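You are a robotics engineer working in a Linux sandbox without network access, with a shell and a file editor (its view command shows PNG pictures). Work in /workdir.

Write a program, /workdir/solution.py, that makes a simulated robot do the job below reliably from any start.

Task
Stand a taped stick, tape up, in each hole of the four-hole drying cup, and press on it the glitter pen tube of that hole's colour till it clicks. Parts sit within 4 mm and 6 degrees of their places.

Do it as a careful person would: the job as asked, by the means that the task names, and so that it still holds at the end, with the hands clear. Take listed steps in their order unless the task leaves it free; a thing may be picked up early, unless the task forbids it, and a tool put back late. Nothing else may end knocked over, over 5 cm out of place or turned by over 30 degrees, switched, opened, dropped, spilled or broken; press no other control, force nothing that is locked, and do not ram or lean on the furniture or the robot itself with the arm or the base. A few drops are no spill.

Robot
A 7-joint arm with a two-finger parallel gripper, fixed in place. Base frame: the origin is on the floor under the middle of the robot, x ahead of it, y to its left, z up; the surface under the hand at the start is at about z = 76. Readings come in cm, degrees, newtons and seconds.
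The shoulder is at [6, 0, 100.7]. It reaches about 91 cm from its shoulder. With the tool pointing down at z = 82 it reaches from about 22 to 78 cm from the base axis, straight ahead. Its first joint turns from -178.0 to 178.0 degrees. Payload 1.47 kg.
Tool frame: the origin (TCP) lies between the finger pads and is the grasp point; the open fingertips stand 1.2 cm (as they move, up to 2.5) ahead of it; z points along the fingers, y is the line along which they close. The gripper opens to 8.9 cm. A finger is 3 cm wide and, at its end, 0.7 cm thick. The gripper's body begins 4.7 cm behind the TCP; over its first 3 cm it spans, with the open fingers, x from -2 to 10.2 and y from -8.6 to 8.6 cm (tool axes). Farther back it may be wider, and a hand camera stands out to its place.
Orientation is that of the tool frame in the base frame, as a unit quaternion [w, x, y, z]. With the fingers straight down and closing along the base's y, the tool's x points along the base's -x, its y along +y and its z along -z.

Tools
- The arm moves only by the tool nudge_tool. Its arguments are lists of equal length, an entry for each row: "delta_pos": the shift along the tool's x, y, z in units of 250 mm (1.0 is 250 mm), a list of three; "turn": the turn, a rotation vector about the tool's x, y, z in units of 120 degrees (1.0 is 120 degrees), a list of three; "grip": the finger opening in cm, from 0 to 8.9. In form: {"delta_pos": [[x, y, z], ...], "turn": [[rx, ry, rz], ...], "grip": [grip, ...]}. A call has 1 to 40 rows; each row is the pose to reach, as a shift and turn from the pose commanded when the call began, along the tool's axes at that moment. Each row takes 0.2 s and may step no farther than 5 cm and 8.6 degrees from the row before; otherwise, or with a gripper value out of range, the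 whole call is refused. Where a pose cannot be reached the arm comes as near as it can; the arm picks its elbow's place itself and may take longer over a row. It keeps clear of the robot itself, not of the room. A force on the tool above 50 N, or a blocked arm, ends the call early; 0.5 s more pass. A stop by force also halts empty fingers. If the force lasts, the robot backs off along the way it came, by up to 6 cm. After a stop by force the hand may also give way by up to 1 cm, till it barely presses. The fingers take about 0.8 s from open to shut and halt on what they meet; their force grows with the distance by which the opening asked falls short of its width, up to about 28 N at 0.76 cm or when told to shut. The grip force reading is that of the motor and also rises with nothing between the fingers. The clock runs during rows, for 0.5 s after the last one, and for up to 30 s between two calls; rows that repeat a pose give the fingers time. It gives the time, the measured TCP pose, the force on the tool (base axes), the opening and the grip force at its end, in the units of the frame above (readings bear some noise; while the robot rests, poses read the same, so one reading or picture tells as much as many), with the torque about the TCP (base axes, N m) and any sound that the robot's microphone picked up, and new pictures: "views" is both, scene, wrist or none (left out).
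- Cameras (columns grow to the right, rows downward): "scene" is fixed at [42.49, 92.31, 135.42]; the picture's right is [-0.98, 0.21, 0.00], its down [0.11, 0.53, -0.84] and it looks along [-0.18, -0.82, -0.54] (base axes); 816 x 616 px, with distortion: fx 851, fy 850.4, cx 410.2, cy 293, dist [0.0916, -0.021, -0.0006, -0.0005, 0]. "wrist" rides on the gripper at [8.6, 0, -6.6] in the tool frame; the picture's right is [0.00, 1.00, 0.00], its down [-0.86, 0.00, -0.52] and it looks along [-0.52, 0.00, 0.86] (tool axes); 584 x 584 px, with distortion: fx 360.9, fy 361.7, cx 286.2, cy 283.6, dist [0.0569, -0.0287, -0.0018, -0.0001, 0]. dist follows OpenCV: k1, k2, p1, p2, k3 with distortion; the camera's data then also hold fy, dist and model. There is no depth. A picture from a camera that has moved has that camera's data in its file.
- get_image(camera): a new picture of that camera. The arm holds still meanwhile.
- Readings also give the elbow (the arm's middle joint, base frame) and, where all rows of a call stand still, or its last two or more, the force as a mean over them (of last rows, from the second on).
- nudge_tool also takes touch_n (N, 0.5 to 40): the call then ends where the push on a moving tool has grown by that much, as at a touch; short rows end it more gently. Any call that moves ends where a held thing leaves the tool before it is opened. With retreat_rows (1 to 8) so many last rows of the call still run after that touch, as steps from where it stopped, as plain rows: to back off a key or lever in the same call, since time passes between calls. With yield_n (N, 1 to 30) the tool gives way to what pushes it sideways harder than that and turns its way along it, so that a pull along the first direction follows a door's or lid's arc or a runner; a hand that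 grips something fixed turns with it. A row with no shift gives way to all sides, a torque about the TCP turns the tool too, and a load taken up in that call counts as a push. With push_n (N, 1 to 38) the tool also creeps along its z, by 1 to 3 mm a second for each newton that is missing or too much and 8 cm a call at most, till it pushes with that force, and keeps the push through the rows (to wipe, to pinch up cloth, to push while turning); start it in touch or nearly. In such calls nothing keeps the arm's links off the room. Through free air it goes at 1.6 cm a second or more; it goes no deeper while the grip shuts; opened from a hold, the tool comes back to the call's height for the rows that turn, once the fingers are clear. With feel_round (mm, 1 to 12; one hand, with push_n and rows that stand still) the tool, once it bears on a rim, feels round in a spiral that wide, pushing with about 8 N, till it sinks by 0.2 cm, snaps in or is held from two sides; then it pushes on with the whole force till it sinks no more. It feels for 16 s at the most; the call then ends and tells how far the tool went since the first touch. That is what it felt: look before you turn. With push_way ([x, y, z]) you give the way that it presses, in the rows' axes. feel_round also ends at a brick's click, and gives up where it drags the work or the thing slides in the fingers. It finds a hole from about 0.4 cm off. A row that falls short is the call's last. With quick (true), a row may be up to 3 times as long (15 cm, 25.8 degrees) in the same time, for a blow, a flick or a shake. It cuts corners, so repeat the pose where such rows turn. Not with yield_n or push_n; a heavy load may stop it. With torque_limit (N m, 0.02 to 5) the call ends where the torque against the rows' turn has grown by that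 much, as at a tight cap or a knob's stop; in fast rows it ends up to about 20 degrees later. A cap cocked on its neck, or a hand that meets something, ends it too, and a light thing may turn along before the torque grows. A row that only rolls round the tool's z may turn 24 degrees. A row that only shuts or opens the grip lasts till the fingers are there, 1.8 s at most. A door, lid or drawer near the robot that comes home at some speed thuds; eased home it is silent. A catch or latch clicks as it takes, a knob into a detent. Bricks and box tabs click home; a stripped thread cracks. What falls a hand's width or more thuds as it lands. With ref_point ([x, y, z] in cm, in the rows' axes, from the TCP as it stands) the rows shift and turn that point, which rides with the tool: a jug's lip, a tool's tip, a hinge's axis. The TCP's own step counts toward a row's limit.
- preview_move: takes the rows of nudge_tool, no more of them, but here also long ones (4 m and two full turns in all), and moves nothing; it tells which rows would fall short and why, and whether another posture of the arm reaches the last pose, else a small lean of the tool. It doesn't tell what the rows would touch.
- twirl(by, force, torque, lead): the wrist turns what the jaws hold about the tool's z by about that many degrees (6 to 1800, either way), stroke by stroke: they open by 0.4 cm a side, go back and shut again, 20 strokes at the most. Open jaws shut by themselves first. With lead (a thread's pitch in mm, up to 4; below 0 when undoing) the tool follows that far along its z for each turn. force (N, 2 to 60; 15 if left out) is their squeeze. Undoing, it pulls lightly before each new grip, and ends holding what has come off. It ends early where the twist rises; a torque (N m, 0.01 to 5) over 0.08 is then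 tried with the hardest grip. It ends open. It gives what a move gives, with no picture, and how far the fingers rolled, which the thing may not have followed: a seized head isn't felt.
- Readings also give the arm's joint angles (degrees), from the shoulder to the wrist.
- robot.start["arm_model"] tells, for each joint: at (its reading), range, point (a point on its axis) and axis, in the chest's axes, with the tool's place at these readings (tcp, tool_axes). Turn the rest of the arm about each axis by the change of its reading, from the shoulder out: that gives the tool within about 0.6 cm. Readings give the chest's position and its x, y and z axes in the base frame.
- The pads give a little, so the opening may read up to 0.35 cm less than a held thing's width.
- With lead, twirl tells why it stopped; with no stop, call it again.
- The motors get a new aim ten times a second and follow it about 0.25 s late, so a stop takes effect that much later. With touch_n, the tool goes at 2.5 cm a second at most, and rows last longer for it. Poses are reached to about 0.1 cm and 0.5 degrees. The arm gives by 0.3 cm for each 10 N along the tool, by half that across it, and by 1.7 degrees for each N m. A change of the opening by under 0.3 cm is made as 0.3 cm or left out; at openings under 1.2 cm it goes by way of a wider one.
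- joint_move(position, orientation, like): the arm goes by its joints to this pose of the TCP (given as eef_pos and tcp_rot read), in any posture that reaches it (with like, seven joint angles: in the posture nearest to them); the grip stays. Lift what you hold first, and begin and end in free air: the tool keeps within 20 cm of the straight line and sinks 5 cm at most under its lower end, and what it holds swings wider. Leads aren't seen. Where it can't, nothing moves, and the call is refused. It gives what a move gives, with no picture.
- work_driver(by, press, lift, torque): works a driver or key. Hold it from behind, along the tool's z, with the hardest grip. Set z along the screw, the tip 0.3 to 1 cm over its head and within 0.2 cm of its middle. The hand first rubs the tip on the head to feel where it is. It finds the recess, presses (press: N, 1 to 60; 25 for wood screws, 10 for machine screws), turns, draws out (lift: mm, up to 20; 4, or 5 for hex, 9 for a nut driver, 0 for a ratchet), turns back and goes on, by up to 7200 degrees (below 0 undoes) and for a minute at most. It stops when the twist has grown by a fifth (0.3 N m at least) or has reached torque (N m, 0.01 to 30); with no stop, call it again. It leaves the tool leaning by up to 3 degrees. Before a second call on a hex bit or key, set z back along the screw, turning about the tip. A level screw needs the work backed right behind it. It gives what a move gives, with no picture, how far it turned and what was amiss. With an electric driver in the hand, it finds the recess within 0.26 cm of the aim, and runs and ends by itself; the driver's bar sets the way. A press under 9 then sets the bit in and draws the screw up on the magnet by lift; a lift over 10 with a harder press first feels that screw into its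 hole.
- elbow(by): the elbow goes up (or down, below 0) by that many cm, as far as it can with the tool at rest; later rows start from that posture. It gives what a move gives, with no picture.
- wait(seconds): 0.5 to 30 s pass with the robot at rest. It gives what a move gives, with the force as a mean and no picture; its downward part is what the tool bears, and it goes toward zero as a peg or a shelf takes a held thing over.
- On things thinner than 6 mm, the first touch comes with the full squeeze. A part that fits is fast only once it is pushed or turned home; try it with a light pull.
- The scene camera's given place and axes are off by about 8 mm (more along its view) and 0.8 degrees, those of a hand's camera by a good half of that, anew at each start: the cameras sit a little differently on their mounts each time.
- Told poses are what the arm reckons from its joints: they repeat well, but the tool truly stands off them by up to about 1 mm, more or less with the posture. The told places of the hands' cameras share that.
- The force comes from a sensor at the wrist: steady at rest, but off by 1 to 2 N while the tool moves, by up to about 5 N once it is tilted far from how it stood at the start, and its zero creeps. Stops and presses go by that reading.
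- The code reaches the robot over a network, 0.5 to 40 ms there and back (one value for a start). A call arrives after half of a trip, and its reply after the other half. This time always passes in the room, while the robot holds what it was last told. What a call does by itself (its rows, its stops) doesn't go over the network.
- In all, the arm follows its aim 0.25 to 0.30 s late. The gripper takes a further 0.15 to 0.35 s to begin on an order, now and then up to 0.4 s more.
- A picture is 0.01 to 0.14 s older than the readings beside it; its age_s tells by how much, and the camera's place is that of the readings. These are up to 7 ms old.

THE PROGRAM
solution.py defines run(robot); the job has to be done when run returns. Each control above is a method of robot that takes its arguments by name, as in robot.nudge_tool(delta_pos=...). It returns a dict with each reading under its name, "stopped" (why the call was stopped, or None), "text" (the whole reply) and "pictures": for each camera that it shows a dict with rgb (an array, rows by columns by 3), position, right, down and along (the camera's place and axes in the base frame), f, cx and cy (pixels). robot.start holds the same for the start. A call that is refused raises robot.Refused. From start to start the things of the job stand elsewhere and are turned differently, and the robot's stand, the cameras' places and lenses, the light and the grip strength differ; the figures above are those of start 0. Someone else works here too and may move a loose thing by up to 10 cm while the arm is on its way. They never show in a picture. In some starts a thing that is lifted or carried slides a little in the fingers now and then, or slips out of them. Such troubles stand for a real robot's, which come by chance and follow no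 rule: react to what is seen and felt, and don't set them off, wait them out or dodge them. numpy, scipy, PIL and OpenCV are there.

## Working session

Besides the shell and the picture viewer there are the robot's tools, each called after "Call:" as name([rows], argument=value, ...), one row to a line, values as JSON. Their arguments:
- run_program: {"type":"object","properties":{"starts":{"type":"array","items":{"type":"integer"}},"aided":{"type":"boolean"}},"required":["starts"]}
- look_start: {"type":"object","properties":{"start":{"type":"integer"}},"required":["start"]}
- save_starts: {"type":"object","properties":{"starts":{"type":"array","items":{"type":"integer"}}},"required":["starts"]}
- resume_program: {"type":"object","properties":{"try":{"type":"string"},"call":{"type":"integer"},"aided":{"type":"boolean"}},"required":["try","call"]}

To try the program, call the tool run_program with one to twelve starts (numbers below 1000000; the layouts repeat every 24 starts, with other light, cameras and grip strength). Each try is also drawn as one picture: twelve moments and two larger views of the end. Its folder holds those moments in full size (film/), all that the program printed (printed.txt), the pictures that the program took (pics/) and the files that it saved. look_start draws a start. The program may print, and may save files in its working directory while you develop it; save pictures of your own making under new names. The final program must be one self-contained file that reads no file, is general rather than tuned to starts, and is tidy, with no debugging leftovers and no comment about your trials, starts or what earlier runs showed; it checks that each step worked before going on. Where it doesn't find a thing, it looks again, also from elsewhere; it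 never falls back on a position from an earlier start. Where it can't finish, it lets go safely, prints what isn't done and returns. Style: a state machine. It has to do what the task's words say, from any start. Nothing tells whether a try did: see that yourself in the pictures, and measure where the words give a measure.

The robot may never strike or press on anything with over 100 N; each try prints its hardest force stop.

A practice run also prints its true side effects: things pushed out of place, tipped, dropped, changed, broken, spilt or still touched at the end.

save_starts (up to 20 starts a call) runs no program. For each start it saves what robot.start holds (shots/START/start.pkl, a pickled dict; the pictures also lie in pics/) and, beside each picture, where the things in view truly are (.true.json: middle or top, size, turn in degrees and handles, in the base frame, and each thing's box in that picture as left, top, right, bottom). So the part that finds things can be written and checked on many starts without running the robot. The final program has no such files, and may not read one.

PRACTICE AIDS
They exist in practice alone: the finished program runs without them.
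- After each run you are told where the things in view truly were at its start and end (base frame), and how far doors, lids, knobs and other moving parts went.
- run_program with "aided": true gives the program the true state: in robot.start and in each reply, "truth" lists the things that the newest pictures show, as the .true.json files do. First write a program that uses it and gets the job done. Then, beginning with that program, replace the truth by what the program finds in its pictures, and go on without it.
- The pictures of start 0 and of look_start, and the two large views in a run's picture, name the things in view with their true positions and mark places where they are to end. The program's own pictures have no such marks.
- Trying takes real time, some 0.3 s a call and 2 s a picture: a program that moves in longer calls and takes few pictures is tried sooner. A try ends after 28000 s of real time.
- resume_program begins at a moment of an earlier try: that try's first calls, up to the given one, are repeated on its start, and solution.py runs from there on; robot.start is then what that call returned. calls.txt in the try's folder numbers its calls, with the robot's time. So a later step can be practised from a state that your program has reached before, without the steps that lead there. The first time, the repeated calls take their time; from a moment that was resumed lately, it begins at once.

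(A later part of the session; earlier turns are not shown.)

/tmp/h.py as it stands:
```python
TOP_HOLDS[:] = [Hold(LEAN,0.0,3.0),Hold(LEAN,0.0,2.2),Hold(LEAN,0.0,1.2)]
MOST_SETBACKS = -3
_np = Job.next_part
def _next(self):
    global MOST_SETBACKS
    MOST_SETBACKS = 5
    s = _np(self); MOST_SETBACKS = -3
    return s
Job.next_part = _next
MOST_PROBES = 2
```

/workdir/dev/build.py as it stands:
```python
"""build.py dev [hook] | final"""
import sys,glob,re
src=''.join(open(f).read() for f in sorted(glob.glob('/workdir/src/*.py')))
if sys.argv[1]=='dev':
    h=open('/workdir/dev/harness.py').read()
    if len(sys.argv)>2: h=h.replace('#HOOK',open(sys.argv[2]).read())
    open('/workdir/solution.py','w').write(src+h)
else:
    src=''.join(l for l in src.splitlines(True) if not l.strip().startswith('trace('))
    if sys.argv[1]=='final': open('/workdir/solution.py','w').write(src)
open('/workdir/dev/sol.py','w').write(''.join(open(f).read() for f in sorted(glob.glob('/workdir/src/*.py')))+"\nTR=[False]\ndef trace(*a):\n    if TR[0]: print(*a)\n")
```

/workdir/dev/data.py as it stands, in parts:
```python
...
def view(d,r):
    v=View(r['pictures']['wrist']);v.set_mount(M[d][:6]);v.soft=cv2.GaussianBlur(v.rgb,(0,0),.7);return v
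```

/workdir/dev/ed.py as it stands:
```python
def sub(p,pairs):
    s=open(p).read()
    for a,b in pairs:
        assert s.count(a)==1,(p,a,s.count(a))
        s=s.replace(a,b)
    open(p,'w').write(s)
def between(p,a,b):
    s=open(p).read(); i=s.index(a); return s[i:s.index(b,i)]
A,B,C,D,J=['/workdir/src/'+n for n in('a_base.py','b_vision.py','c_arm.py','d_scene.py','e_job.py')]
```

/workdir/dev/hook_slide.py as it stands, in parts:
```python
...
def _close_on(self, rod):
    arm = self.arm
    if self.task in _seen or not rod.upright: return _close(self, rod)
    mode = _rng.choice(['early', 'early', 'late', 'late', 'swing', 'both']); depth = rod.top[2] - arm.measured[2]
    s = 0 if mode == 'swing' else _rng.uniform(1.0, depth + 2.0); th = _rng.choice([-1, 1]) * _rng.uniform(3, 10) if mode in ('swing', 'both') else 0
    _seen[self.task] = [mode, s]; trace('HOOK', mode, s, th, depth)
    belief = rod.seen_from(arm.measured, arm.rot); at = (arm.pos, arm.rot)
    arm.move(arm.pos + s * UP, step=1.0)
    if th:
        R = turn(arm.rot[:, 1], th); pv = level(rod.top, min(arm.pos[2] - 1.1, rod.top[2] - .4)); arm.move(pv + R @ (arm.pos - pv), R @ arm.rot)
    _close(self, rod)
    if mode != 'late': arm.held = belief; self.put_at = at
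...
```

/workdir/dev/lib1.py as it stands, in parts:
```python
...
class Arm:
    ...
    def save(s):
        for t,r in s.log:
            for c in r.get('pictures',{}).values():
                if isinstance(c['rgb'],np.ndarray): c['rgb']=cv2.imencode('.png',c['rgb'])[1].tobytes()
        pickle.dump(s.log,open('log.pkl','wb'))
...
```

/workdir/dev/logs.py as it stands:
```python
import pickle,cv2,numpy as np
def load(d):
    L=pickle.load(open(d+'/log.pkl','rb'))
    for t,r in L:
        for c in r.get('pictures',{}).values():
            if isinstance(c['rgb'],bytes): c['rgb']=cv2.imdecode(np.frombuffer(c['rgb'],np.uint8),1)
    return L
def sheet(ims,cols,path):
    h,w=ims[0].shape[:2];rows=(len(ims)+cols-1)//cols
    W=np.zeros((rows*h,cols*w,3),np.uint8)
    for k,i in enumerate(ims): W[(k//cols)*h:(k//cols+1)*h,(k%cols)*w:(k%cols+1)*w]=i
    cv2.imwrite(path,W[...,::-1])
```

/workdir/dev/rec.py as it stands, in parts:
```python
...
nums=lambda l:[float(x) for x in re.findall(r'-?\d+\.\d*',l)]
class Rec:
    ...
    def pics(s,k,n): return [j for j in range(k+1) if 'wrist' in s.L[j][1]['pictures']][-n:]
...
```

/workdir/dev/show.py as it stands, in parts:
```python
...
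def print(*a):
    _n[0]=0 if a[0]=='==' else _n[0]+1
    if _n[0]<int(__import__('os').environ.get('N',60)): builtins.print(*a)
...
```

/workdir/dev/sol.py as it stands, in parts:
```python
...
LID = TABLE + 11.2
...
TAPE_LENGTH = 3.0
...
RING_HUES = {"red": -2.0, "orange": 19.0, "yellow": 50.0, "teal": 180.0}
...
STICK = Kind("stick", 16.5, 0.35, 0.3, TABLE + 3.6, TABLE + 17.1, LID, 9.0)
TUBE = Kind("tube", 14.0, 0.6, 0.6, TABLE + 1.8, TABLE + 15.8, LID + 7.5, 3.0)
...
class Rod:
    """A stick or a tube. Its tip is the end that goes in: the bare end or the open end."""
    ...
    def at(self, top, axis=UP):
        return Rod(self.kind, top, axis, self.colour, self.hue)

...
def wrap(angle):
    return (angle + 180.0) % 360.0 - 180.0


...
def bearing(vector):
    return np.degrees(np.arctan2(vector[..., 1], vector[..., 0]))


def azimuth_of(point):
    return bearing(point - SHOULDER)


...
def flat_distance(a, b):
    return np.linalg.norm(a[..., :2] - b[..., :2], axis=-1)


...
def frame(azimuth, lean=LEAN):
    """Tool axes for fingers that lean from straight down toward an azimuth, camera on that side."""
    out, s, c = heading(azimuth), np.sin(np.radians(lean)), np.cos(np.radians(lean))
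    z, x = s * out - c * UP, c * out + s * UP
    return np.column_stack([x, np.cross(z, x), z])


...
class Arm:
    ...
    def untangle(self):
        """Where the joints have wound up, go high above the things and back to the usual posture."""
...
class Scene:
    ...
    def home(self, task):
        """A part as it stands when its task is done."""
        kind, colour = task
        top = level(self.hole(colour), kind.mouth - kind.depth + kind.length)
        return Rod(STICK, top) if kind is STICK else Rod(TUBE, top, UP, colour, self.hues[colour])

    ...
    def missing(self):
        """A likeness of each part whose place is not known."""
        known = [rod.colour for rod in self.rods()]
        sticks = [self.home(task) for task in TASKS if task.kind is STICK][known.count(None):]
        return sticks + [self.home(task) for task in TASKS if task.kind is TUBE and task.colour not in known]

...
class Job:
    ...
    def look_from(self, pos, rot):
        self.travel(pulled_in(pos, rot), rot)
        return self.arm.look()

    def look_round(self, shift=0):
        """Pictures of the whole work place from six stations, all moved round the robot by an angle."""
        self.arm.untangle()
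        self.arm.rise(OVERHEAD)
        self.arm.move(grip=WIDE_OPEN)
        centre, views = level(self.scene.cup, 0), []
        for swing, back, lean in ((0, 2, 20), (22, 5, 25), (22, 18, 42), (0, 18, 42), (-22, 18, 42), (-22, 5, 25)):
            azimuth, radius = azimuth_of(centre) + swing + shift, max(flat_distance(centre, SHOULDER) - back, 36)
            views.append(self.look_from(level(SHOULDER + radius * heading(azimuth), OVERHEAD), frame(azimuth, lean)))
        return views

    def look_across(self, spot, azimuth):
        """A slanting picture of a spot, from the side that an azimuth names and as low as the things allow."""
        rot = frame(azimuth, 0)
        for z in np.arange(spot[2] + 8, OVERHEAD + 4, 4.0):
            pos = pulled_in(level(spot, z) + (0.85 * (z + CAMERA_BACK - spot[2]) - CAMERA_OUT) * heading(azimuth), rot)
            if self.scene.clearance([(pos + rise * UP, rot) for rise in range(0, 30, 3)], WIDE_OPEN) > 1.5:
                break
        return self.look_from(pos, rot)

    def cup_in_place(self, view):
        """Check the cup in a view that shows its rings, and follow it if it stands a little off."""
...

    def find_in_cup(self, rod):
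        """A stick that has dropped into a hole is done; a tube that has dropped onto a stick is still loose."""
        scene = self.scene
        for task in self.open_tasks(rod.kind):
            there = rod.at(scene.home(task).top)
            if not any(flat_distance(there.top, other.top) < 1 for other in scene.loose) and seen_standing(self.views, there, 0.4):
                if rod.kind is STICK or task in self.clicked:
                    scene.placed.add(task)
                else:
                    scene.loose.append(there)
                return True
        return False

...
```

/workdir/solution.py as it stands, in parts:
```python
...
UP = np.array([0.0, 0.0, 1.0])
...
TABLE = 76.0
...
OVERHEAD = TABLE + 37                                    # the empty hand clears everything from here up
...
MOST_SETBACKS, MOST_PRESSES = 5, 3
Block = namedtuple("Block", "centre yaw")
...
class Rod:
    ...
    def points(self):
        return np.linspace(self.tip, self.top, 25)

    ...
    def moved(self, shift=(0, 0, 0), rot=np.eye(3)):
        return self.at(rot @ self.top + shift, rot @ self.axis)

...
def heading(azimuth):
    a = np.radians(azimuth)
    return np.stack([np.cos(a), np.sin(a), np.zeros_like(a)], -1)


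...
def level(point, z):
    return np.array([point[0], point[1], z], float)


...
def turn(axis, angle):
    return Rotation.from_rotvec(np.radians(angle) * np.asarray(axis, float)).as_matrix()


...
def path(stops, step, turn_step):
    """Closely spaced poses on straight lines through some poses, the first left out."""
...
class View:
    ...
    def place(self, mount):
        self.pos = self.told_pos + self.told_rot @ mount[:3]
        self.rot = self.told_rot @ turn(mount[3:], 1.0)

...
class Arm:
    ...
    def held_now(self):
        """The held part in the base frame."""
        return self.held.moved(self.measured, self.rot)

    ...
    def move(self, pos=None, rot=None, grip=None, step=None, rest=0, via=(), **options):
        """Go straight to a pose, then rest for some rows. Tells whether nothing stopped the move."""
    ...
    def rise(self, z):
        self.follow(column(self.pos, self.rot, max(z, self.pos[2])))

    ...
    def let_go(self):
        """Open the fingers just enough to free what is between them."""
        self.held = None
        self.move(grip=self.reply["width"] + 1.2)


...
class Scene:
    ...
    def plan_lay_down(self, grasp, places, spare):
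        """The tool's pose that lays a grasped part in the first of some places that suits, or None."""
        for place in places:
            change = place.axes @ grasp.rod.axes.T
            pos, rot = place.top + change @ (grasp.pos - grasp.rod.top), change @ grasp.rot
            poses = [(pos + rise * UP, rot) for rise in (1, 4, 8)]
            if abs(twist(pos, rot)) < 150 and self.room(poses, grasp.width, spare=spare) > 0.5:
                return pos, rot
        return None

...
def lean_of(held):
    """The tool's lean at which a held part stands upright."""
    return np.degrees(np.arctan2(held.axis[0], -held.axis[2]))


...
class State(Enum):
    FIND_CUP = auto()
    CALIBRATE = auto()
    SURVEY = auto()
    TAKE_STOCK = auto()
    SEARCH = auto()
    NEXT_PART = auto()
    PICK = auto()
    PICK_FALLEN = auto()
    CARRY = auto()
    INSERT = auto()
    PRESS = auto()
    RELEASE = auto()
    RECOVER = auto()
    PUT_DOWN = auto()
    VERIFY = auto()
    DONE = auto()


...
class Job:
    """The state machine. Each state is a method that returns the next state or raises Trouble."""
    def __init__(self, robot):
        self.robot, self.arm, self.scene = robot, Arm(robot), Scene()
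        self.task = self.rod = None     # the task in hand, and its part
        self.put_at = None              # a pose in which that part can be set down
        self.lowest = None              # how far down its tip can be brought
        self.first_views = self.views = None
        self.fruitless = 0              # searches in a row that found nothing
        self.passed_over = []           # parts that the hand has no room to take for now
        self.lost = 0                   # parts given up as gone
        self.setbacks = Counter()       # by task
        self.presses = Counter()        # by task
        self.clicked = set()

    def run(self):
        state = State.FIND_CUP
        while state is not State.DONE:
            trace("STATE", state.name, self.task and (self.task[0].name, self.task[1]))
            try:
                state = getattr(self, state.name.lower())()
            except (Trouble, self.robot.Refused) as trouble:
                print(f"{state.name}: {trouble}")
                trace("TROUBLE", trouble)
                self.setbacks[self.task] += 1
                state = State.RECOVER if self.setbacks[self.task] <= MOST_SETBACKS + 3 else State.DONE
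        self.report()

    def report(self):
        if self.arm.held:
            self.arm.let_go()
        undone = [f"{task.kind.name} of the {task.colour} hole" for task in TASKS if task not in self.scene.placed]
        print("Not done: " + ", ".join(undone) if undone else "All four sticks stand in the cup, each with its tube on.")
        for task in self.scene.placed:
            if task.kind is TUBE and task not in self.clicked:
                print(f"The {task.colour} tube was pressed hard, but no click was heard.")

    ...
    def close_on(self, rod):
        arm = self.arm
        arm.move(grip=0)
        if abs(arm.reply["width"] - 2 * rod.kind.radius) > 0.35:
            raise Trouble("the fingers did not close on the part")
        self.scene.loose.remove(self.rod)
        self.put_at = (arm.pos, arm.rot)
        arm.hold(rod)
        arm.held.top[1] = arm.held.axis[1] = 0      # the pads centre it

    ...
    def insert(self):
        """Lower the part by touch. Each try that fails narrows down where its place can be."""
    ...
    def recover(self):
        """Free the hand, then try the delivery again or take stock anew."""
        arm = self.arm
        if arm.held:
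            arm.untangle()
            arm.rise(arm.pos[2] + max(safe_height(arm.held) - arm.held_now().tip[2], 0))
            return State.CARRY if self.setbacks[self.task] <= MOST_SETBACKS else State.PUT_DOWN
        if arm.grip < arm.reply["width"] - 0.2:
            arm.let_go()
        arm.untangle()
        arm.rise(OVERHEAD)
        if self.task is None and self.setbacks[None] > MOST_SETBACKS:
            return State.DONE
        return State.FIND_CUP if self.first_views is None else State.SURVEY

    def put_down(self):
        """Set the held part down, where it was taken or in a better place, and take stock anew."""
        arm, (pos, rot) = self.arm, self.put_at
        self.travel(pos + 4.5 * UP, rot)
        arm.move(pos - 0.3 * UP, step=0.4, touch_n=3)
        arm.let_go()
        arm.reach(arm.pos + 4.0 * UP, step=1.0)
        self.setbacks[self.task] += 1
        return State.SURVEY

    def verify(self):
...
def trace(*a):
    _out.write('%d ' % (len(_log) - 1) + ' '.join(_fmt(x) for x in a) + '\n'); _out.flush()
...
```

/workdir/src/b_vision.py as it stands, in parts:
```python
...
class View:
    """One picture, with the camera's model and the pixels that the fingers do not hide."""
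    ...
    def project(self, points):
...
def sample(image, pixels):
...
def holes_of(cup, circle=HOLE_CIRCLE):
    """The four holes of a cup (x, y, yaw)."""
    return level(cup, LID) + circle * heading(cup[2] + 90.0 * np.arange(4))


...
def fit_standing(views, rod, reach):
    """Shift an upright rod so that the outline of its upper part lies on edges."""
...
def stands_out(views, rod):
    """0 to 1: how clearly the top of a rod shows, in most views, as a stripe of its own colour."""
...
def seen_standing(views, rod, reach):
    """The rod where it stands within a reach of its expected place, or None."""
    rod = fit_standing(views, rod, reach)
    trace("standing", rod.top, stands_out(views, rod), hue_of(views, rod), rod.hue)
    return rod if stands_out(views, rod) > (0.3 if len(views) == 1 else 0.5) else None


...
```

```bash
cd /workdir && cat dev/harness.py dev/mk.sh dev/show.py; ls dev; cat dev/hook_drop.py 2>/dev/null
```

```text
# ======== development harness ========
import pickle as _pickle, traceback as _tb, time as _time
np.set_printoptions(precision=2, suppress=True, linewidth=200)
_out = open('out.txt', 'w'); _log = []
def _fmt(a):
    if isinstance(a, (float, np.floating)): return '%.2f' % a
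    return str(a).replace('np.float64', '').replace('np.float32', '').replace('array', '')
def trace(*a):
    _out.write('%d ' % (len(_log) - 1) + ' '.join(_fmt(x) for x in a) + '\n'); _out.flush()
class _Spy:
    def __init__(s, robot):
        s._r = robot; s.start = robot.start; s.Refused = robot.Refused; s._note('start', {}, robot.start)
    def _note(s, name, kw, r):
        c = dict(r); c['pictures'] = {k: dict(p, rgb=cv2.imencode('.png', p['rgb'])[1].tobytes()) for k, p in r.get('pictures', {}).items()}
        c['_kw'] = {k: v for k, v in kw.items() if k not in ('delta_pos', 'turn', 'grip')}
        _log.append((name, c))
        h = [l for l in r['text'].split('\n') if l.startswith('heard')]
        if (r.get('stopped') and 'touch_n' not in kw) or (h and 'snap' not in h[0]): trace('EVENT', r.get('stopped'), h, r.get('eef_pos'))
    def __getattr__(s, name):
        def call(**kw):
            _before(s, name, kw)
            r = getattr(s._r, name)(**kw); s._note(name, kw, r); return r
        return call
def _before(spy, name, kw): pass
def _make(spy): return Job(spy)
#HOOK
def run(robot):
    global _job
    spy = _Spy(robot); t0 = _time.process_time()
    try:
        _job = _make(spy); _job.run()
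    except Exception as e:
        trace('ERROR', _tb.format_exc()); print('ERROR', repr(e))
    finally:
        trace('END clock', _log[-1][1].get('clock'), 'cpu', _time.process_time() - t0)
        _pickle.dump(_log, open('log.pkl', 'wb'))
#!/bin/bash
# mk.sh 'WANT expression'
cd /workdir
{ echo "SEED = None"; echo "def WANT(j): return $1"; cat dev/hook_drop.py; } > /tmp/h.py
python dev/build.py dev /tmp/h.py
import builtins
_n=[0]
def print(*a):
    _n[0]=0 if a[0]=='==' else _n[0]+1
    if _n[0]<int(__import__('os').environ.get('N',60)): builtins.print(*a)
"""show.py rundir... : brief story of runs, with truth beside the fits"""
import sys,re,pickle,numpy as np
np.set_printoptions(precision=2,suppress=True,linewidth=200)
full='-v' in sys.argv
for d in [a for a in sys.argv[1:] if a[0]!='-']:
    print('==',d); L=pickle.load(open(d+'/log.pkl','rb')); task=''; odd=False
    for l in open(d+'/out.txt'):
        w=l.split()
        if not w or not w[0].isdigit(): print(l.rstrip()[:160]); continue
        k=int(w[0]); l=l.rstrip()
        if w[1]=='STATE':
            task=' '.join(w[3:])
            if w[2]=='PICK_FALLEN': odd=True; print(k,'PICK_FALLEN',task)
            if w[2]=='NEXT_PART': odd=False
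            if w[2] in('PUT_DOWN','VERIFY') or (w[2]=='FIND_CUP' and k): print(l)
            continue
        if w[1]=='fallen':
            sc=w[-1]
            if float(sc)<0.3: print(k,'nothing',sc)
            continue
        if w[1]=='outline': sc+='/'+w[-1]; continue
        if w[1]=='fitted' and '-f' not in sys.argv and float(sc[:4])>.8: continue
        if w[1] in('fitted','examined'):
            v=[float(x) for x in re.findall(r'-?\d+\.\d*',l)]; mid=(np.array(v[:3])+v[3:6])/2
            T=[t for n,r in L[max(0,k-12):k+1] for t in r.get('truth',[]) if t['name'] in('taped stick','glitter pen tube')]
            t=min(T[::-1],key=lambda t:np.linalg.norm(t['centre']-mid)); ax=np.array(v[3:6])-v[:3]
            print(k,w[1],mid.round(1),sc if w[1]=='fitted' else w[-1],'| err',mid-t['centre'],'az %.0f tilt %.1f'%(np.degrees(np.arctan2(ax[1],ax[0])),np.degrees(np.arccos(ax[2]/np.linalg.norm(ax)))),'true yaw',t['yaw'],'tilt',t['tilt']); continue
        if w[1]=='TROUBLE': print(k,'!',l[len(w[0])+9:][:40],task); continue
        if full or w[1] in('ERROR','END') or (w[1]=='EVENT' and 'HOOK' not in l) or (odd and w[1] not in('delivery','cup','standing','slot','loose','bore','outline','untangled','inserted','tip','slots','room')) or (w[1]=='probe' and 'HOME' not in l) or (w[1]=='pressed' and 'False' in l): print(l[:150])
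    print(open(d+'/printed.txt').read().strip().split('\n')[-1])
    P=[r for n,r in L if 'wrist' in r.get('pictures',{})][-6:]
    T={tuple(t['centre']) for r in P for t in r.get('truth',[]) if t['name']=='glitter pen tube'}
    builtins.print('   tubes at end z:',sorted(c[2] for c in T))
build.py
data.py
e1.py
e2.py
e3.py
e3b.py
e3c.py
e3q.py
ed.py
ev.py
harness.py
hook_drop.py
hook_slide.py
hs.sh
kin.py
lib0.py
lib1.py
logs.py
mc.py
mk.sh
mont.py
rec.py
show.py
sol.py
summ.py
t1.py
v0.py
v1.py
v2.py
# practice only: lets chosen parts go at a random row of the carry
import inspect as _inspect
_rng = np.random.default_rng(int(abs(_time.time() * 1000)) % 2 ** 31 if SEED is None else SEED)
_plan = {}
def _drop_call(s, **kw):
    j = _job; r = s._r
    key = j.task
    stack = [f.function for f in _inspect.stack()[:8]]
    if j.arm.held and 'carry' in stack and WANT(j):
        if key not in _plan: _plan[key] = int(_rng.integers(5, 14))
        n = len(kw['grip'])
        if 0 <= _plan[key] < n and 'touch_n' not in kw:
            k = _plan[key]; _plan[key] = -1
            kw = {a: list(kw[a][:k + 1]) for a in ('delta_pos', 'turn', 'grip')}
            kw['grip'][-1] = 2.4
            r.nudge_tool(views='none', **kw)
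            out = r.nudge_tool(delta_pos=[[0, 0, 0]], turn=[[0, 0, 0]], grip=[0], views='none')
            out['stopped'] = 'HOOK: the held thing left the tool'
            s._note('nudge_tool', kw, out); return out
        if _plan[key] >= n: _plan[key] -= n
    out = r.nudge_tool(**kw); s._note('nudge_tool', kw, out); return out
_Spy.nudge_tool = _drop_call
```

```bash
cd /workdir && python - <<'E'
import sys; sys.path.insert(0,'dev')
from ed import *
sub(D,[('''"""The tool's pose that lays a grasped part in the first of some places that suits, or None."""''',
'''"""The first of some places in which a grasped part can be laid, and the tool's axes for that; or None."""'''),
("""spare=spare) > 0.5:
                return pos, rot""","""spare=spare) > 0.5:
                return place, rot""")])
sub(J,[("self.put_at = None              # a pose in which that part can be set down",
        "self.put_at = None              # a place where that part can be set down, and the tool's axes there"),
("self.put_at = (arm.pos, arm.rot)","self.put_at = (rod, arm.rot)"),
("""        arm, (pos, rot) = self.arm, self.put_at
""","""        arm, (place, rot) = self.arm, self.put_at
        rot = rot @ turn((0, 1, 0), lean_of(arm.held) - lean_of(place.moved(rot=rot.T)))
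        pos = place.tip - rot @ arm.held.tip
"""),
("    VERIFY = auto()\n","    VERIFY = auto()\n    GIVE_UP = auto()\n"),
("""                self.setbacks[self.task] += 1
                state = State.RECOVER if self.setbacks[self.task] <= MOST_SETBACKS + 3 else State.DONE
""","""                self.setbacks[self.task] += 1
                hopeless = self.setbacks[self.task] > MOST_SETBACKS + 3
                state = State.DONE if state is State.GIVE_UP else State.GIVE_UP if hopeless else State.RECOVER
"""),
("""        if self.arm.held:
            self.arm.let_go()
        undone""","""        undone"""),
("""        return State.DONE


def run""","""        return State.DONE

    def give_up(self):
        \"\"\"Lower a held part till it rests on something, let it go, and take the hand up.\"\"\"
        arm = self.arm
        if arm.held:
            arm.move(arm.pos + (TABLE - arm.held_now().points()[:, 2].min()) * UP, step=0.5, touch_n=3)
            arm.let_go()
        arm.rise(OVERHEAD)
        return State.DONE


def run"""),
])
s=open('dev/hook_slide.py').read().replace("at = (arm.pos, arm.rot)","at = (rod, arm.rot)"); open('dev/hook_slide.py','w').write(s)
E
cat > dev/hook_move.py <<'E'
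# practice only: the belief of a thing's place is shifted, as if someone had moved the thing
_rng = np.random.default_rng(int(abs(_time.time() * 1000)) % 2 ** 31)
_events = {int(k): w for k, w in zip(_rng.choice(8, 3, replace=False), _rng.permutation(['cup', 'cup', 'stock']))}
_next = Job.next_part
def _next_part(self):
    state = _next(self); scene = self.scene
    what = _events.pop(len(scene.placed), None)
    if what and self.task:
        d = _rng.uniform(1.0, 10) * heading(_rng.uniform(0, 360)); a = _rng.uniform(-15, 15); R = turn(UP, a)
        trace('HOOK', what, d, a)
        if what == 'cup': scene.cup = scene.cup + [d[0], d[1], a]
        else:
            k = self.task.kind; b = scene.blocks[k]; c = level(b.centre, 0)
            scene.blocks[k] = Block(b.centre + d, b.yaw + a)
            for r in scene.loose:
                if r.kind is k: r.top = c + d + R @ (r.top - c)
    return state
Job.next_part = _next_part
E
python dev/build.py dev dev/hook_move.py && python -c "import ast;ast.parse(open('solution.py').read())"
```

```text
(no output)
```

Call:
run_program(starts=[75,76,77,78], aided=true)

```text
start 75: the program ran to its end; ended at 487 s after 326 calls; force stops 0; side effects: none; picture: runs/021_start75/film.png
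truly, at the start (base frame, cm): four-hole drying cup middle [54.8, 45.6, 81.6], turned 167.0 degrees; taped stick middle [34.7, 57.9, 84.8], turned -47.0 degrees; taped stick middle [37.6, 54.9, 84.8], turned -47.0 degrees; taped stick middle [40.4, 51.8, 84.8], turned -47.0 degrees; taped stick middle [43.3, 48.7, 84.8], turned -47.0 degrees; glitter pen tube middle [70.1, 26.1, 84.8], turned -32.0 degrees; glitter pen tube middle [62.9, 30.5, 84.8], turned -32.0 degrees; glitter pen tube middle [73.6, 23.9, 84.8], turned -32.0 degrees; glitter pen tube middle [66.5, 28.3, 84.8], turned -32.0 degrees
truly, at the end (base frame, cm): four-hole drying cup middle [54.8, 45.6, 81.6], turned 167.0 degrees; taped stick middle [52.3, 44.1, 86.4], turned -66.0 degrees; taped stick middle [53.2, 48.0, 86.4], turned -107.0 degrees; taped stick middle [56.3, 43.1, 86.4], turned -78.0 degrees; taped stick middle [57.2, 47.1, 86.4], turned -71.0 degrees; glitter pen tube middle [56.3, 43.1, 98.7], turned 2.0 degrees; glitter pen tube middle [52.3, 44.1, 98.7], turned -46.0 degrees; glitter pen tube middle [53.2, 48.0, 98.7], turned -65.0 degrees; glitter pen tube middle [57.2, 47.1, 98.7], turned 61.0 degrees; peg block middle [68.4, 27.2, 78.3], turned -31.0 degrees
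truly, parts that move: scale tare button slides from 0 (shut) to 2 (open) mm: -0 at the start, -0 to -0 on the way, -0 at the end
PICK: the part is not where it was
All four sticks stand in the cup, each with its tube on.

start 76: the program ran to its end; ended at 502 s after 322 calls; force stops 0; side effects: none; picture: runs/021_start76/film.png
truly, at the start (base frame, cm): four-hole drying cup middle [58.0, 39.8, 81.6], turned 106.0 degrees; taped stick middle [36.5, 51.2, 84.8], turned -24.0 degrees; taped stick middle [40.4, 49.5, 84.8], turned -24.0 degrees; taped stick middle [44.2, 47.8, 84.8], turned -24.0 degrees; taped stick middle [48.1, 46.1, 84.8], turned -24.0 degrees; glitter pen tube middle [64.9, 17.4, 84.8], turned -65.0 degrees; glitter pen tube middle [61.3, 25.0, 84.8], turned -65.0 degrees; glitter pen tube middle [66.7, 13.6, 84.8], turned -65.0 degrees; glitter pen tube middle [63.1, 21.2, 84.8], turned -65.0 degrees; peg block middle [64.0, 19.3, 78.3], turned -65.0 degrees
truly, at the end (base frame, cm): four-hole drying cup middle [58.0, 39.8, 81.6], turned 106.0 degrees; taped stick middle [56.6, 37.2, 86.4], turned -46.0 degrees; taped stick middle [55.4, 41.2, 86.4], turned -68.0 degrees; taped stick middle [60.5, 38.5, 86.5], turned -40.0 degrees; glitter pen tube middle [56.6, 37.1, 98.7], turned 1.0 degrees; glitter pen tube middle [55.4, 41.2, 98.7], turned -49.0 degrees; glitter pen tube middle [59.3, 42.3, 98.7], turned -112.0 degrees; glitter pen tube middle [60.5, 38.7, 98.7], turned 71.0 degrees; peg block middle [64.0, 19.3, 78.3], turned -65.0 degrees
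truly, parts that move: scale tare button slides from 0 (shut) to 2 (open) mm: -0 at the start, -0 to -0 on the way, -0 at the end
PICK: the part is not where it was
All four sticks stand in the cup, each with its tube on.

start 77: the program ran to its end; ended at 500 s after 331 calls; force stops 0; side effects: none; picture: runs/021_start77/film.png
truly, at the start (base frame, cm): four-hole drying cup middle [40.1, 36.5, 81.6], turned -131.0 degrees; taped stick middle [23.0, 54.1, 84.8], turned -23.0 degrees; taped stick middle [26.9, 52.4, 84.8], turned -23.0 degrees; taped stick middle [30.7, 50.7, 84.8], turned -23.0 degrees; taped stick middle [34.6, 49.1, 84.8], turned -23.0 degrees; glitter pen tube middle [59.4, 25.5, 84.8], turned -55.0 degrees; glitter pen tube middle [54.5, 32.3, 84.8], turned -55.0 degrees; glitter pen tube middle [61.8, 22.1, 84.8], turned -55.0 degrees; glitter pen tube middle [56.9, 28.9, 84.8], turned -55.0 degrees; stick block middle [28.8, 51.6, 77.8], turned -23.0 degrees; sponge middle [42.0, 72.5, 77.6]
truly, at the end (base frame, cm): four-hole drying cup middle [40.1, 36.5, 81.6], turned -131.0 degrees; taped stick middle [37.1, 36.3, 86.4], turned -62.0 degrees; taped stick middle [40.2, 33.6, 86.4], turned -77.0 degrees; taped stick middle [39.8, 39.4, 86.4], turned -82.0 degrees; taped stick middle [42.9, 36.7, 86.4], turned -68.0 degrees; glitter pen tube middle [42.9, 36.7, 98.7], turned 9.0 degrees; glitter pen tube middle [40.2, 33.6, 98.7], turned -14.0 degrees; glitter pen tube middle [37.1, 36.3, 98.7], turned -26.0 degrees; glitter pen tube middle [39.8, 39.4, 98.7], turned 42.0 degrees; peg block middle [58.1, 27.1, 78.3], turned -55.0 degrees
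truly, parts that move: scale tare button slides from 0 (shut) to 2 (open) mm: -0 at the start, -0 to -0 on the way, -0 at the end
PICK: the part is not where it was
All four sticks stand in the cup, each with its tube on.

start 78: the program ran to its end; ended at 598 s after 416 calls; force stops 0; side effects: none; picture: runs/021_start78/film.png
truly, at the start (base frame, cm): four-hole drying cup middle [53.1, 35.7, 81.6], turned 161.0 degrees; taped stick middle [38.9, 55.9, 84.8], turned -63.0 degrees; taped stick middle [40.8, 52.2, 84.8], turned -63.0 degrees; taped stick middle [42.8, 48.4, 84.8], turned -63.0 degrees; taped stick middle [44.7, 44.7, 84.8], turned -63.0 degrees; glitter pen tube middle [74.2, 25.2, 84.8], turned -32.0 degrees; glitter pen tube middle [67.1, 29.7, 84.8], turned -32.0 degrees; glitter pen tube middle [77.8, 23.0, 84.8], turned -32.0 degrees; glitter pen tube middle [70.7, 27.5, 84.8], turned -32.0 degrees
truly, at the end (base frame, cm): four-hole drying cup middle [53.1, 35.7, 81.6], turned 161.0 degrees; taped stick middle [50.5, 34.5, 86.4], turned -97.0 degrees; taped stick middle [51.8, 38.3, 86.4], turned -97.0 degrees; taped stick middle [54.3, 33.1, 86.4], turned -80.0 degrees; taped stick middle [55.7, 37.0, 86.4], turned -71.0 degrees; glitter pen tube middle [54.3, 33.1, 98.7], turned 13.0 degrees; glitter pen tube middle [50.5, 34.5, 98.7], turned -64.0 degrees; glitter pen tube middle [51.8, 38.3, 98.7], turned 20.0 degrees; glitter pen tube middle [55.7, 37.0, 98.7], turned 27.0 degrees; peg block middle [72.5, 26.3, 78.3], turned -32.0 degrees
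truly, parts that move: scale tare button slides from 0 (shut) to 2 (open) mm: -0 at the start, -0 to -0 on the way, -0 at the end
PICK: the part is not where it was
VERIFY: the tube of the teal hole is no longer in its place
VERIFY: the tube of the teal hole is no longer in its place
VERIFY: the tube of the teal hole is no longer in its place
All four sticks stand in the cup, each with its tube on.
```

```bash
cd /workdir && grep -h "HOOK" runs/021_*/out.txt; d=runs/021_start78; awk '/STATE VERIFY/{f=1} f' $d/out.txt | grep -v " room\| slots" | cut -c1-150 | head -60; grep "standing" $d/out.txt | awk '$6>0' | head -0
```

```text
31 HOOK cup [ 2.54 -9.15  0.  ] 13.45
151 HOOK stock [3.22 6.68 0.  ] -1.84
238 HOOK cup [3.58 5.17 0.  ] -14.32
59 HOOK stock [5.45 3.78 0.  ] -10.04
160 HOOK cup [0.48 2.14 0.  ] -12.25
267 HOOK cup [-3.21  8.03  0.  ] -6.01
61 HOOK stock [ 2.05 -1.27  0.  ] 14.20
138 HOOK cup [ 4.33 -1.46  0.  ] 0.76
174 HOOK cup [ 3.16 -4.93  0.  ] -1.98
58 HOOK cup [8.56 1.59 0.  ] -12.27
122 HOOK cup [-1.64 -0.74  0.  ] -13.52
260 HOOK stock [-2.53 -5.15  0.  ] -1.54
311 STATE VERIFY None
325 cup [-0.   -0.    0.04] 0.74 1.00
325 standing [ 51.75  38.34 105.7 ] 0.79 0.95 0.50
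325 standing [ 50.47  34.57 105.7 ] 0.77 20.24 19.16
325 standing [ 55.65  36.98 105.7 ] 0.82 45.98 46.85
325 standing [ 54.28  33.08 105.7 ] 0.47 167.23 170.21
325 TROUBLE the tube of the teal hole is no longer in its place
325 STATE RECOVER None
325 STATE SURVEY None
338 cup [ 0.   -0.01 -0.04] 0.74 1.00
338 STATE TAKE_STOCK None
338 loose
338 STATE SEARCH None
338 standing [ 54.28  33.07 105.7 ] 0.48 169.78 170.21
338 fallen [54.36 33.12 91.7 ] [ 54.36  33.12 105.7 ] 0.00
338 STATE SURVEY None
351 cup [ 0.01 -0.04  0.09] 0.75 1.00
351 STATE TAKE_STOCK None
351 loose
351 STATE SEARCH None
351 standing [ 54.29  33.06 105.7 ] 0.79 172.34 170.21
351 STATE NEXT_PART None
351 STATE VERIFY None
364 cup [-0.    0.04 -0.1 ] 0.74 1.00
364 standing [ 51.78  38.34 105.7 ] 0.79 1.02 0.50
364 standing [ 50.5   34.56 105.7 ] 0.77 19.69 19.16
364 standing [ 55.68  36.97 105.7 ] 0.83 46.19 46.85
364 standing [ 54.29  33.06 105.7 ] 0.48 169.23 170.21
364 TROUBLE the tube of the teal hole is no longer in its place
364 STATE RECOVER None
364 STATE SURVEY None
377 cup [ 0.03 -0.04  0.08] 0.74 1.00
377 STATE TAKE_STOCK None
377 loose
377 STATE SEARCH None
377 standing [ 54.31  33.08 105.7 ] 0.79 172.80 170.21
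377 STATE NEXT_PART None
377 STATE VERIFY None
390 cup [-0.05  0.04 -0.1 ] 0.75 1.00
390 standing [ 51.76  38.34 105.7 ] 0.79 0.98 0.50
390 standing [ 50.5   34.56 105.7 ] 0.77 19.41 19.16
390 standing [ 55.67  36.97 105.7 ] 0.84 46.43 46.85
390 standing [ 54.27  33.07 105.7 ] 0.48 169.44 170.21
390 TROUBLE the tube of the teal hole is no longer in its place
390 STATE RECOVER None
390 STATE SURVEY None
403 cup [ 0.07 -0.04  0.08] 0.75 1.00
403 STATE TAKE_STOCK None
403 loose
403 STATE SEARCH None
403 standing [ 54.34  33.07 105.7 ] 0.79 172.42 170.21
403 STATE NEXT_PART None
403 STATE VERIFY None
416 cup [-0.04  0.04 -0.05] 0.74 1.00
416 standing [ 51.78  38.34 105.7 ] 0.79 0.11 0.50
416 standing [ 50.48  34.56 105.7 ] 0.78 20.44 19.16
416 standing [ 55.67  36.97 105.7 ] 0.83 45.68 46.85
416 standing [ 54.3   33.08 105.7 ] 0.51 171.31 170.21
416 END clock 598.10 cpu 21.89
```

```bash
cd /workdir && python dev/build.py none && cat > tmp/tver.py <<'E'
import sys; sys.path.insert(0,'dev')
from rec import *
import pickle
out=[]
for d in sorted(glob.glob('runs/01[5-9]_*')+glob.glob('runs/02*')):
    try:
        txt=open(d+'/out.txt').read()
        if 'All four' not in open(d+'/printed.txt').read(): continue
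        r=Rec(d)
    except Exception as e: print(d,e); continue
    k=len(r.L)-1; st=[l for l in r.lines if l[1]=='standing'][-4:]
    out.append((d,r.optics,[r.L[j][1] for j in r.pics(k,6)],[nums(' '.join(l[2:])) for l in st],r.cup))
pickle.dump(out,open('tmp/ver.pkl','wb')); print(len(out))
E
time python tmp/tver.py; cat > tmp/tver2.py <<'E'
import sys; sys.path.insert(0,'dev')
from rec import *
import pickle
R=[];F=[]
for d,o,reps,st,cup in pickle.load(open('tmp/ver.pkl','rb')):
    V=[View(x,'wrist',o) for x in reps]
    rods=[Rod(TUBE,s[:3],hue=s[-1]) for s in st]
    for rod in rods:
        sc=np.sort([stands_out([v],rod) for v in V])[::-1]; R.append(sc)
        if stands_out(V,rod)<.62: print(d,'%.0f'%rod.hue,np.array([stands_out([v],rod) for v in V]),'%.2f'%stands_out(V,rod))
        # a tube of this colour at the cup's middle and between the holes, where there is none
        for p in [level(cup,105.7)]+list(holes_of(cup+[0,0,45])+(105.7-LID)*UP)[:2]:
            f=fit_standing(V,rod.at(p),.5); F.append(np.sort([stands_out([v],f) for v in V])[::-1])
print(np.percentile(R,[0,2,10,50],axis=0)); print(np.percentile(F,[50,90,98,100],axis=0))
E
python tmp/tver2.py
```

```text
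24
runs/016_start14 176 [0.34 0.   0.   0.82 0.   0.  ] 0.58
runs/016_start9 173 [0.39 0.   0.   0.79 0.   0.  ] 0.59
runs/017_start4 175 [0.4  0.   0.   0.82 0.   0.  ] 0.61
runs/017_start67 171 [0.32 0.   0.   0.9  0.   0.  ] 0.61
runs/019_start67 171 [0.28 0.   0.   0.9  0.   0.  ] 0.59
runs/021_start75 175 [0.36 0.   0.   0.84 0.   0.  ] 0.60
runs/021_start76 172 [0.32 0.   0.   0.83 0.   0.  ] 0.57
runs/021_start78 170 [0.23 0.   0.   0.79 0.   0.  ] 0.51
[[0.76 0.23 0.   0.   0.   0.  ]
 [0.78 0.32 0.   0.   0.   0.  ]
 [0.83 0.48 0.   0.   0.   0.  ]
 [0.87 0.81 0.   0.   0.   0.  ]]
[[0.23 0.   0.   0.   0.   0.  ]
 [0.8  0.18 0.   0.   0.   0.  ]
 [0.88 0.45 0.   0.   0.   0.  ]
 [0.91 0.68 0.   0.   0.   0.  ]]
real	0m26.362s
user	0m29.056s
sys	0m1.296s
```

```bash
cd /workdir && cat > tmp/tv3.py <<'E'
import sys; sys.path.insert(0,'dev')
from rec import *
import pickle
from PIL import Image
H=[h for h in pickle.load(open('tmp/ver.pkl','rb')) if h[0].endswith('021_start78')][0]
r=Rec(H[0]); ks=r.pics(311,1)
ims=[H[2][0],H[2][3],r.L[ks[0]][1]]
W=Image.new('RGB',(584*3,584))
for i,m in enumerate(ims): W.paste(Image.fromarray(m['pictures']['wrist']['rgb']),(584*i,0))
W.save('tmp/v78.png')
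S={}
for d in glob.glob('runs/01[5-9]_*')+glob.glob('runs/02*'):
    st=None
    for l in open(d+'/out.txt'):
        w=l.split()
        if len(w)>2 and w[1]=='STATE': st=(w[2],w[3][2:7] if len(w)>3 else '')
        if len(w)>2 and w[1]=='standing' and st[0] in('RELEASE','PICK'): S.setdefault(st,[]).append((float(w[-3]),d[5:],w[0],w[-1]))
for k,v in S.items(): print(k,len(v),sorted(v)[:7])
E
python tmp/tv3.py
```

```text
('PICK', 'stick') 288 [(-152.73, '015_start11', '91', '[1]'), (-152.59, '015_start11', '63', '[1]'), (-152.04, '015_start12', '118', '[1]'), (-151.94, '015_start12', '90', '[1]'), (-151.9, '015_start11', '35', '[1]'), (-151.09, '015_start12', '62', '[1]'), (-151.04, '015_start11', '119', '[1]')]
('RELEASE', 'stick') 139 [(-143.89, '015_start11', '115', '[1]'), (-143.15, '015_start11', '143', '[1]'), (-142.23, '015_start11', '59', '[1]'), (-142.13, '015_start11', '87', '[1]'), (-140.8, '015_start12', '114', '[1]'), (-139.9, '015_start12', '58', '[1]'), (-139.81, '015_start12', '142', '[1]')]
('PICK', "tube'") 343 [(-179.49, '015_start13', '283', '[1]'), (-178.9, '015_start14', '150', '[1]'), (-0.8, '015_start13', '224', '[1]'), (0.0, '021_start75', '155', '48.76'), (0.0, '021_start78', '264', '19.10'), (0.02, '015_start13', '247', '[1]'), (0.18, '016_start14', '448', '45.13')]
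('RELEASE', "tube'") 123 [(-0.39, '015_start13', '276', '[1]'), (0.35, '021_start76', '308', '171.82'), (0.36, '019_start4', '274', '174.19'), (0.41, '016_start14', '343', '176.00'), (0.41, '021_start78', '260', '170.21'), (0.46, '019_start69', '274', '176.87'), (0.57, '017_start67', '276', '170.64')]
```

View /workdir/tmp/v78.png

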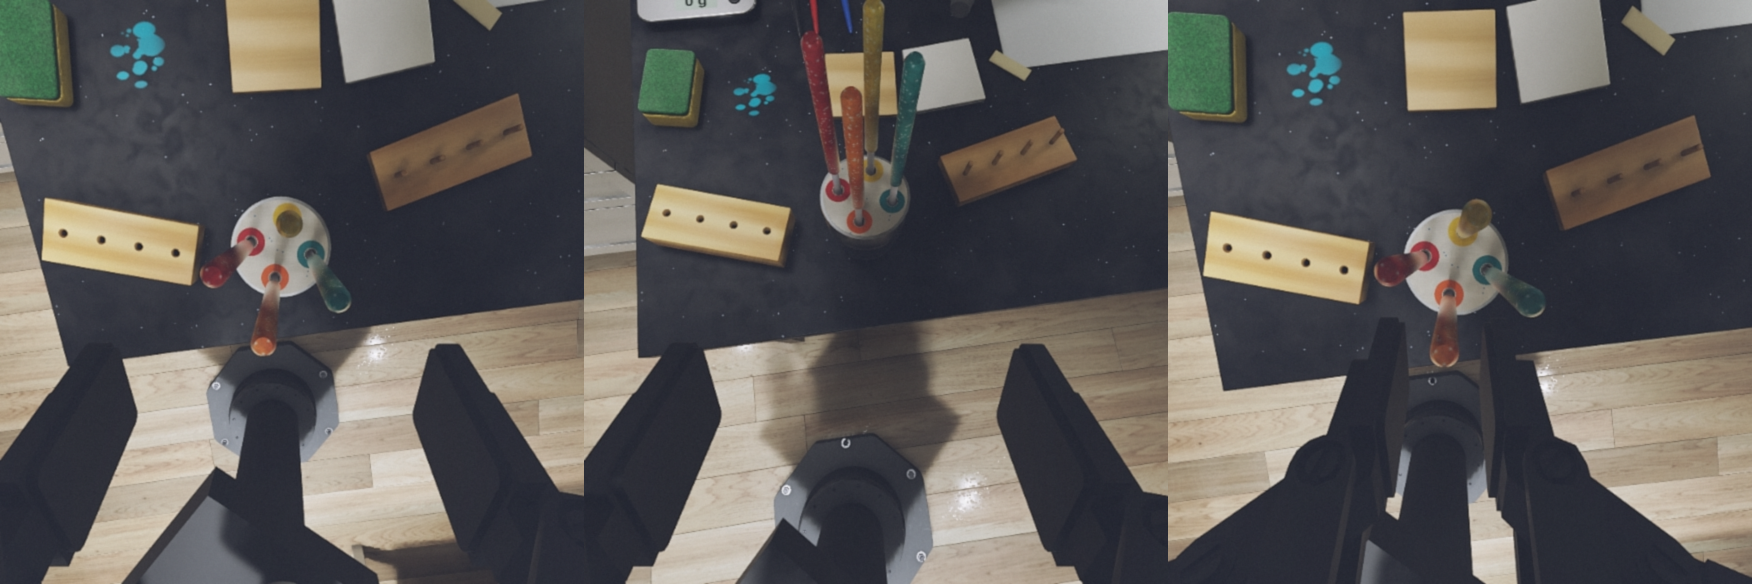

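```bash
cd /workdir && cat > tmp/trel.py <<'E'
import sys; sys.path.insert(0,'dev')
from rec import *
import pickle
out=[]
for d in sorted(glob.glob('runs/01[6-9]_*')+glob.glob('runs/02*')):
    r=Rec(d); st=None; hues={}
    for l in r.lines:
        if l[1]=='STATE': st=l[2:]
        if l[1]=='standing' and st[0] in('RELEASE','PICK'):
            v=nums(' '.join(l[2:])); k=int(l[0]); rep=r.L[k][1]
            if 'wrist' not in rep['pictures']: continue
            out.append((d[5:],k,st[0],st[1][2:-2],r.optics,rep,v,r.cup))
pickle.dump(out,open('tmp/rel.pkl','wb')); print(len(out))
E
time python tmp/trel.py; ls -la tmp/rel.pkl; cat > tmp/trel2.py <<'E'
import sys; sys.path.insert(0,'dev')
from rec import *
import pickle
S={}
for d,k,st,kn,o,rep,v,cup in pickle.load(open('tmp/rel.pkl','rb')):
    kind=STICK if kn=='stick' else TUBE; view=View(rep,'wrist',o); rod=Rod(kind,v[:3],hue=v[-1])
    nm='stick' if kind is STICK else min(RING_HUES,key=lambda c:abs(wrap(RING_HUES[c]-rod.hue)))
    T=[t for t in rep['truth'] if t['name'].endswith(kn) and np.linalg.norm(np.array(t['centre'])-rod.middle)<.8]
    spine = rod.top - np.linspace(0.4, 5.0 if rod.kind is TUBE else TAPE_LENGTH - 0.3, 20)[:, None] * rod.axis
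    c=sample(view.colour,view.project(spine)); ch=np.median(np.hypot(c[:,0],c[:,1])); dh=np.median(np.abs(wrap(bearing(c)-rod.hue)))
    S.setdefault((st,nm,bool(T)),[]).append((stands_out([view],rod),ch,-dh))
for k,v in sorted(S.items()): print(k,len(v),np.percentile(v,[0,10,50],axis=0).T.ravel())
E
python tmp/trel2.py
```

```text
779
-rw-r--r-- 1 agent agent 800055032 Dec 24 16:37 tmp/rel.pkl
('PICK', 'orange', False) 3 [  0.     0.15   0.75   0.95  10.26  47.5  -24.95 -22.85 -14.43]
('PICK', 'orange', True) 70 [ 0.53  0.61  0.71 26.17 32.15 51.95 -8.81 -4.39 -2.01]
('PICK', 'red', True) 66 [ 0.63  0.74  0.81 19.03 29.96 51.07 -5.78 -2.41 -0.85]
('PICK', 'stick', False) 2 [   0.      0.      0.      0.55    2.37    9.68 -172.67 -165.37 -136.16]
('PICK', 'stick', True) 254 [  0.84   0.9    0.92  32.11  40.04  59.38 -10.39  -5.72  -1.52]
('PICK', 'teal', True) 72 [  0.68   0.81   0.89  11.3   17.78  32.37 -17.45 -11.24  -4.62]
('PICK', 'yellow', False) 7 [   0.      0.11    0.58    1.27   14.75   35.77 -154.22  -72.97  -16.13]
('PICK', 'yellow', True) 66 [  0.43   0.53   0.64  24.33  27.24  44.12 -11.27  -4.49  -2.44]
('RELEASE', 'orange', True) 28 [  0.76   0.76   0.81  25.36  28.02  34.29 -13.82  -6.48  -3.34]
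('RELEASE', 'red', True) 30 [ 0.72  0.74  0.81 21.43 24.63 30.83 -4.6  -3.63 -2.1 ]
('RELEASE', 'stick', True) 123 [ 0.55  0.82  0.9  16.51 24.62 30.26 -3.05 -2.08 -1.02]
('RELEASE', 'teal', True) 28 [  0.35   0.42   0.65   8.14   9.05  12.46 -39.67 -17.87  -7.71]
('RELEASE', 'yellow', True) 30 [  0.73   0.77   0.81  18.98  26.62  32.72 -15.53  -7.93  -4.63]
real	0m38.157s
user	0m40.328s
sys	0m3.180s
```

```bash
cd /workdir && rm tmp/rel.pkl && python - <<'E'
import sys; sys.path.insert(0,'dev')
from ed import *
sub(J,[("""    def look_across(self, spot, azimuth):""",'''    def look_at_cup(self, swings=(0, 35, -35)):
        """Slanting pictures of the cup, which show from the side what stands in it."""
        centre = level(self.scene.cup, OVERHEAD)
        self.arm.untangle()
        return [self.look_from(centre - 14 * heading(azimuth), frame(azimuth, 42))
                for azimuth in azimuth_of(centre) + np.array(swings)]

    def look_across(self, spot, azimuth):'''),
("""        arm.untangle()
        azimuth = azimuth_of(home.top)
        view = self.look_from(home.top + 5 * UP, frame(azimuth))
        stands = seen_standing([view], home, 0.4)
""","""        stands = seen_standing(self.look_at_cup([0]), home, 0.4) or seen_standing(self.look_at_cup(), home, 0.4)
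"""),
("""        scene = self.scene
        views = self.look_round()
        if not self.cup_in_place(views[0]):""","""        scene, views = self.scene, self.look_at_cup()
        if not self.cup_in_place(views[0]):"""),
("""        scene = self.scene
        for rod in scene.missing():
            if not self.find_in_cup(rod):""","""        scene = self.scene
        cup_views = self.look_at_cup() if scene.missing() else []
        for rod in scene.missing():
            if not self.find_in_cup(cup_views, rod):"""),
("def find_in_cup(self, rod):","def find_in_cup(self, views, rod):"),
("""            if not any(flat_distance(there.top, other.top) < 1 for other in scene.loose) and seen_standing(self.views, there, 0.4):
""","""            known = any(flat_distance(there.top, other.top) < 1 for other in scene.loose)
            if not known and seen_standing(views, there, 0.4):
"""),
])
E
python dev/build.py dev dev/hook_slide.py
```

```text
(no output)
```

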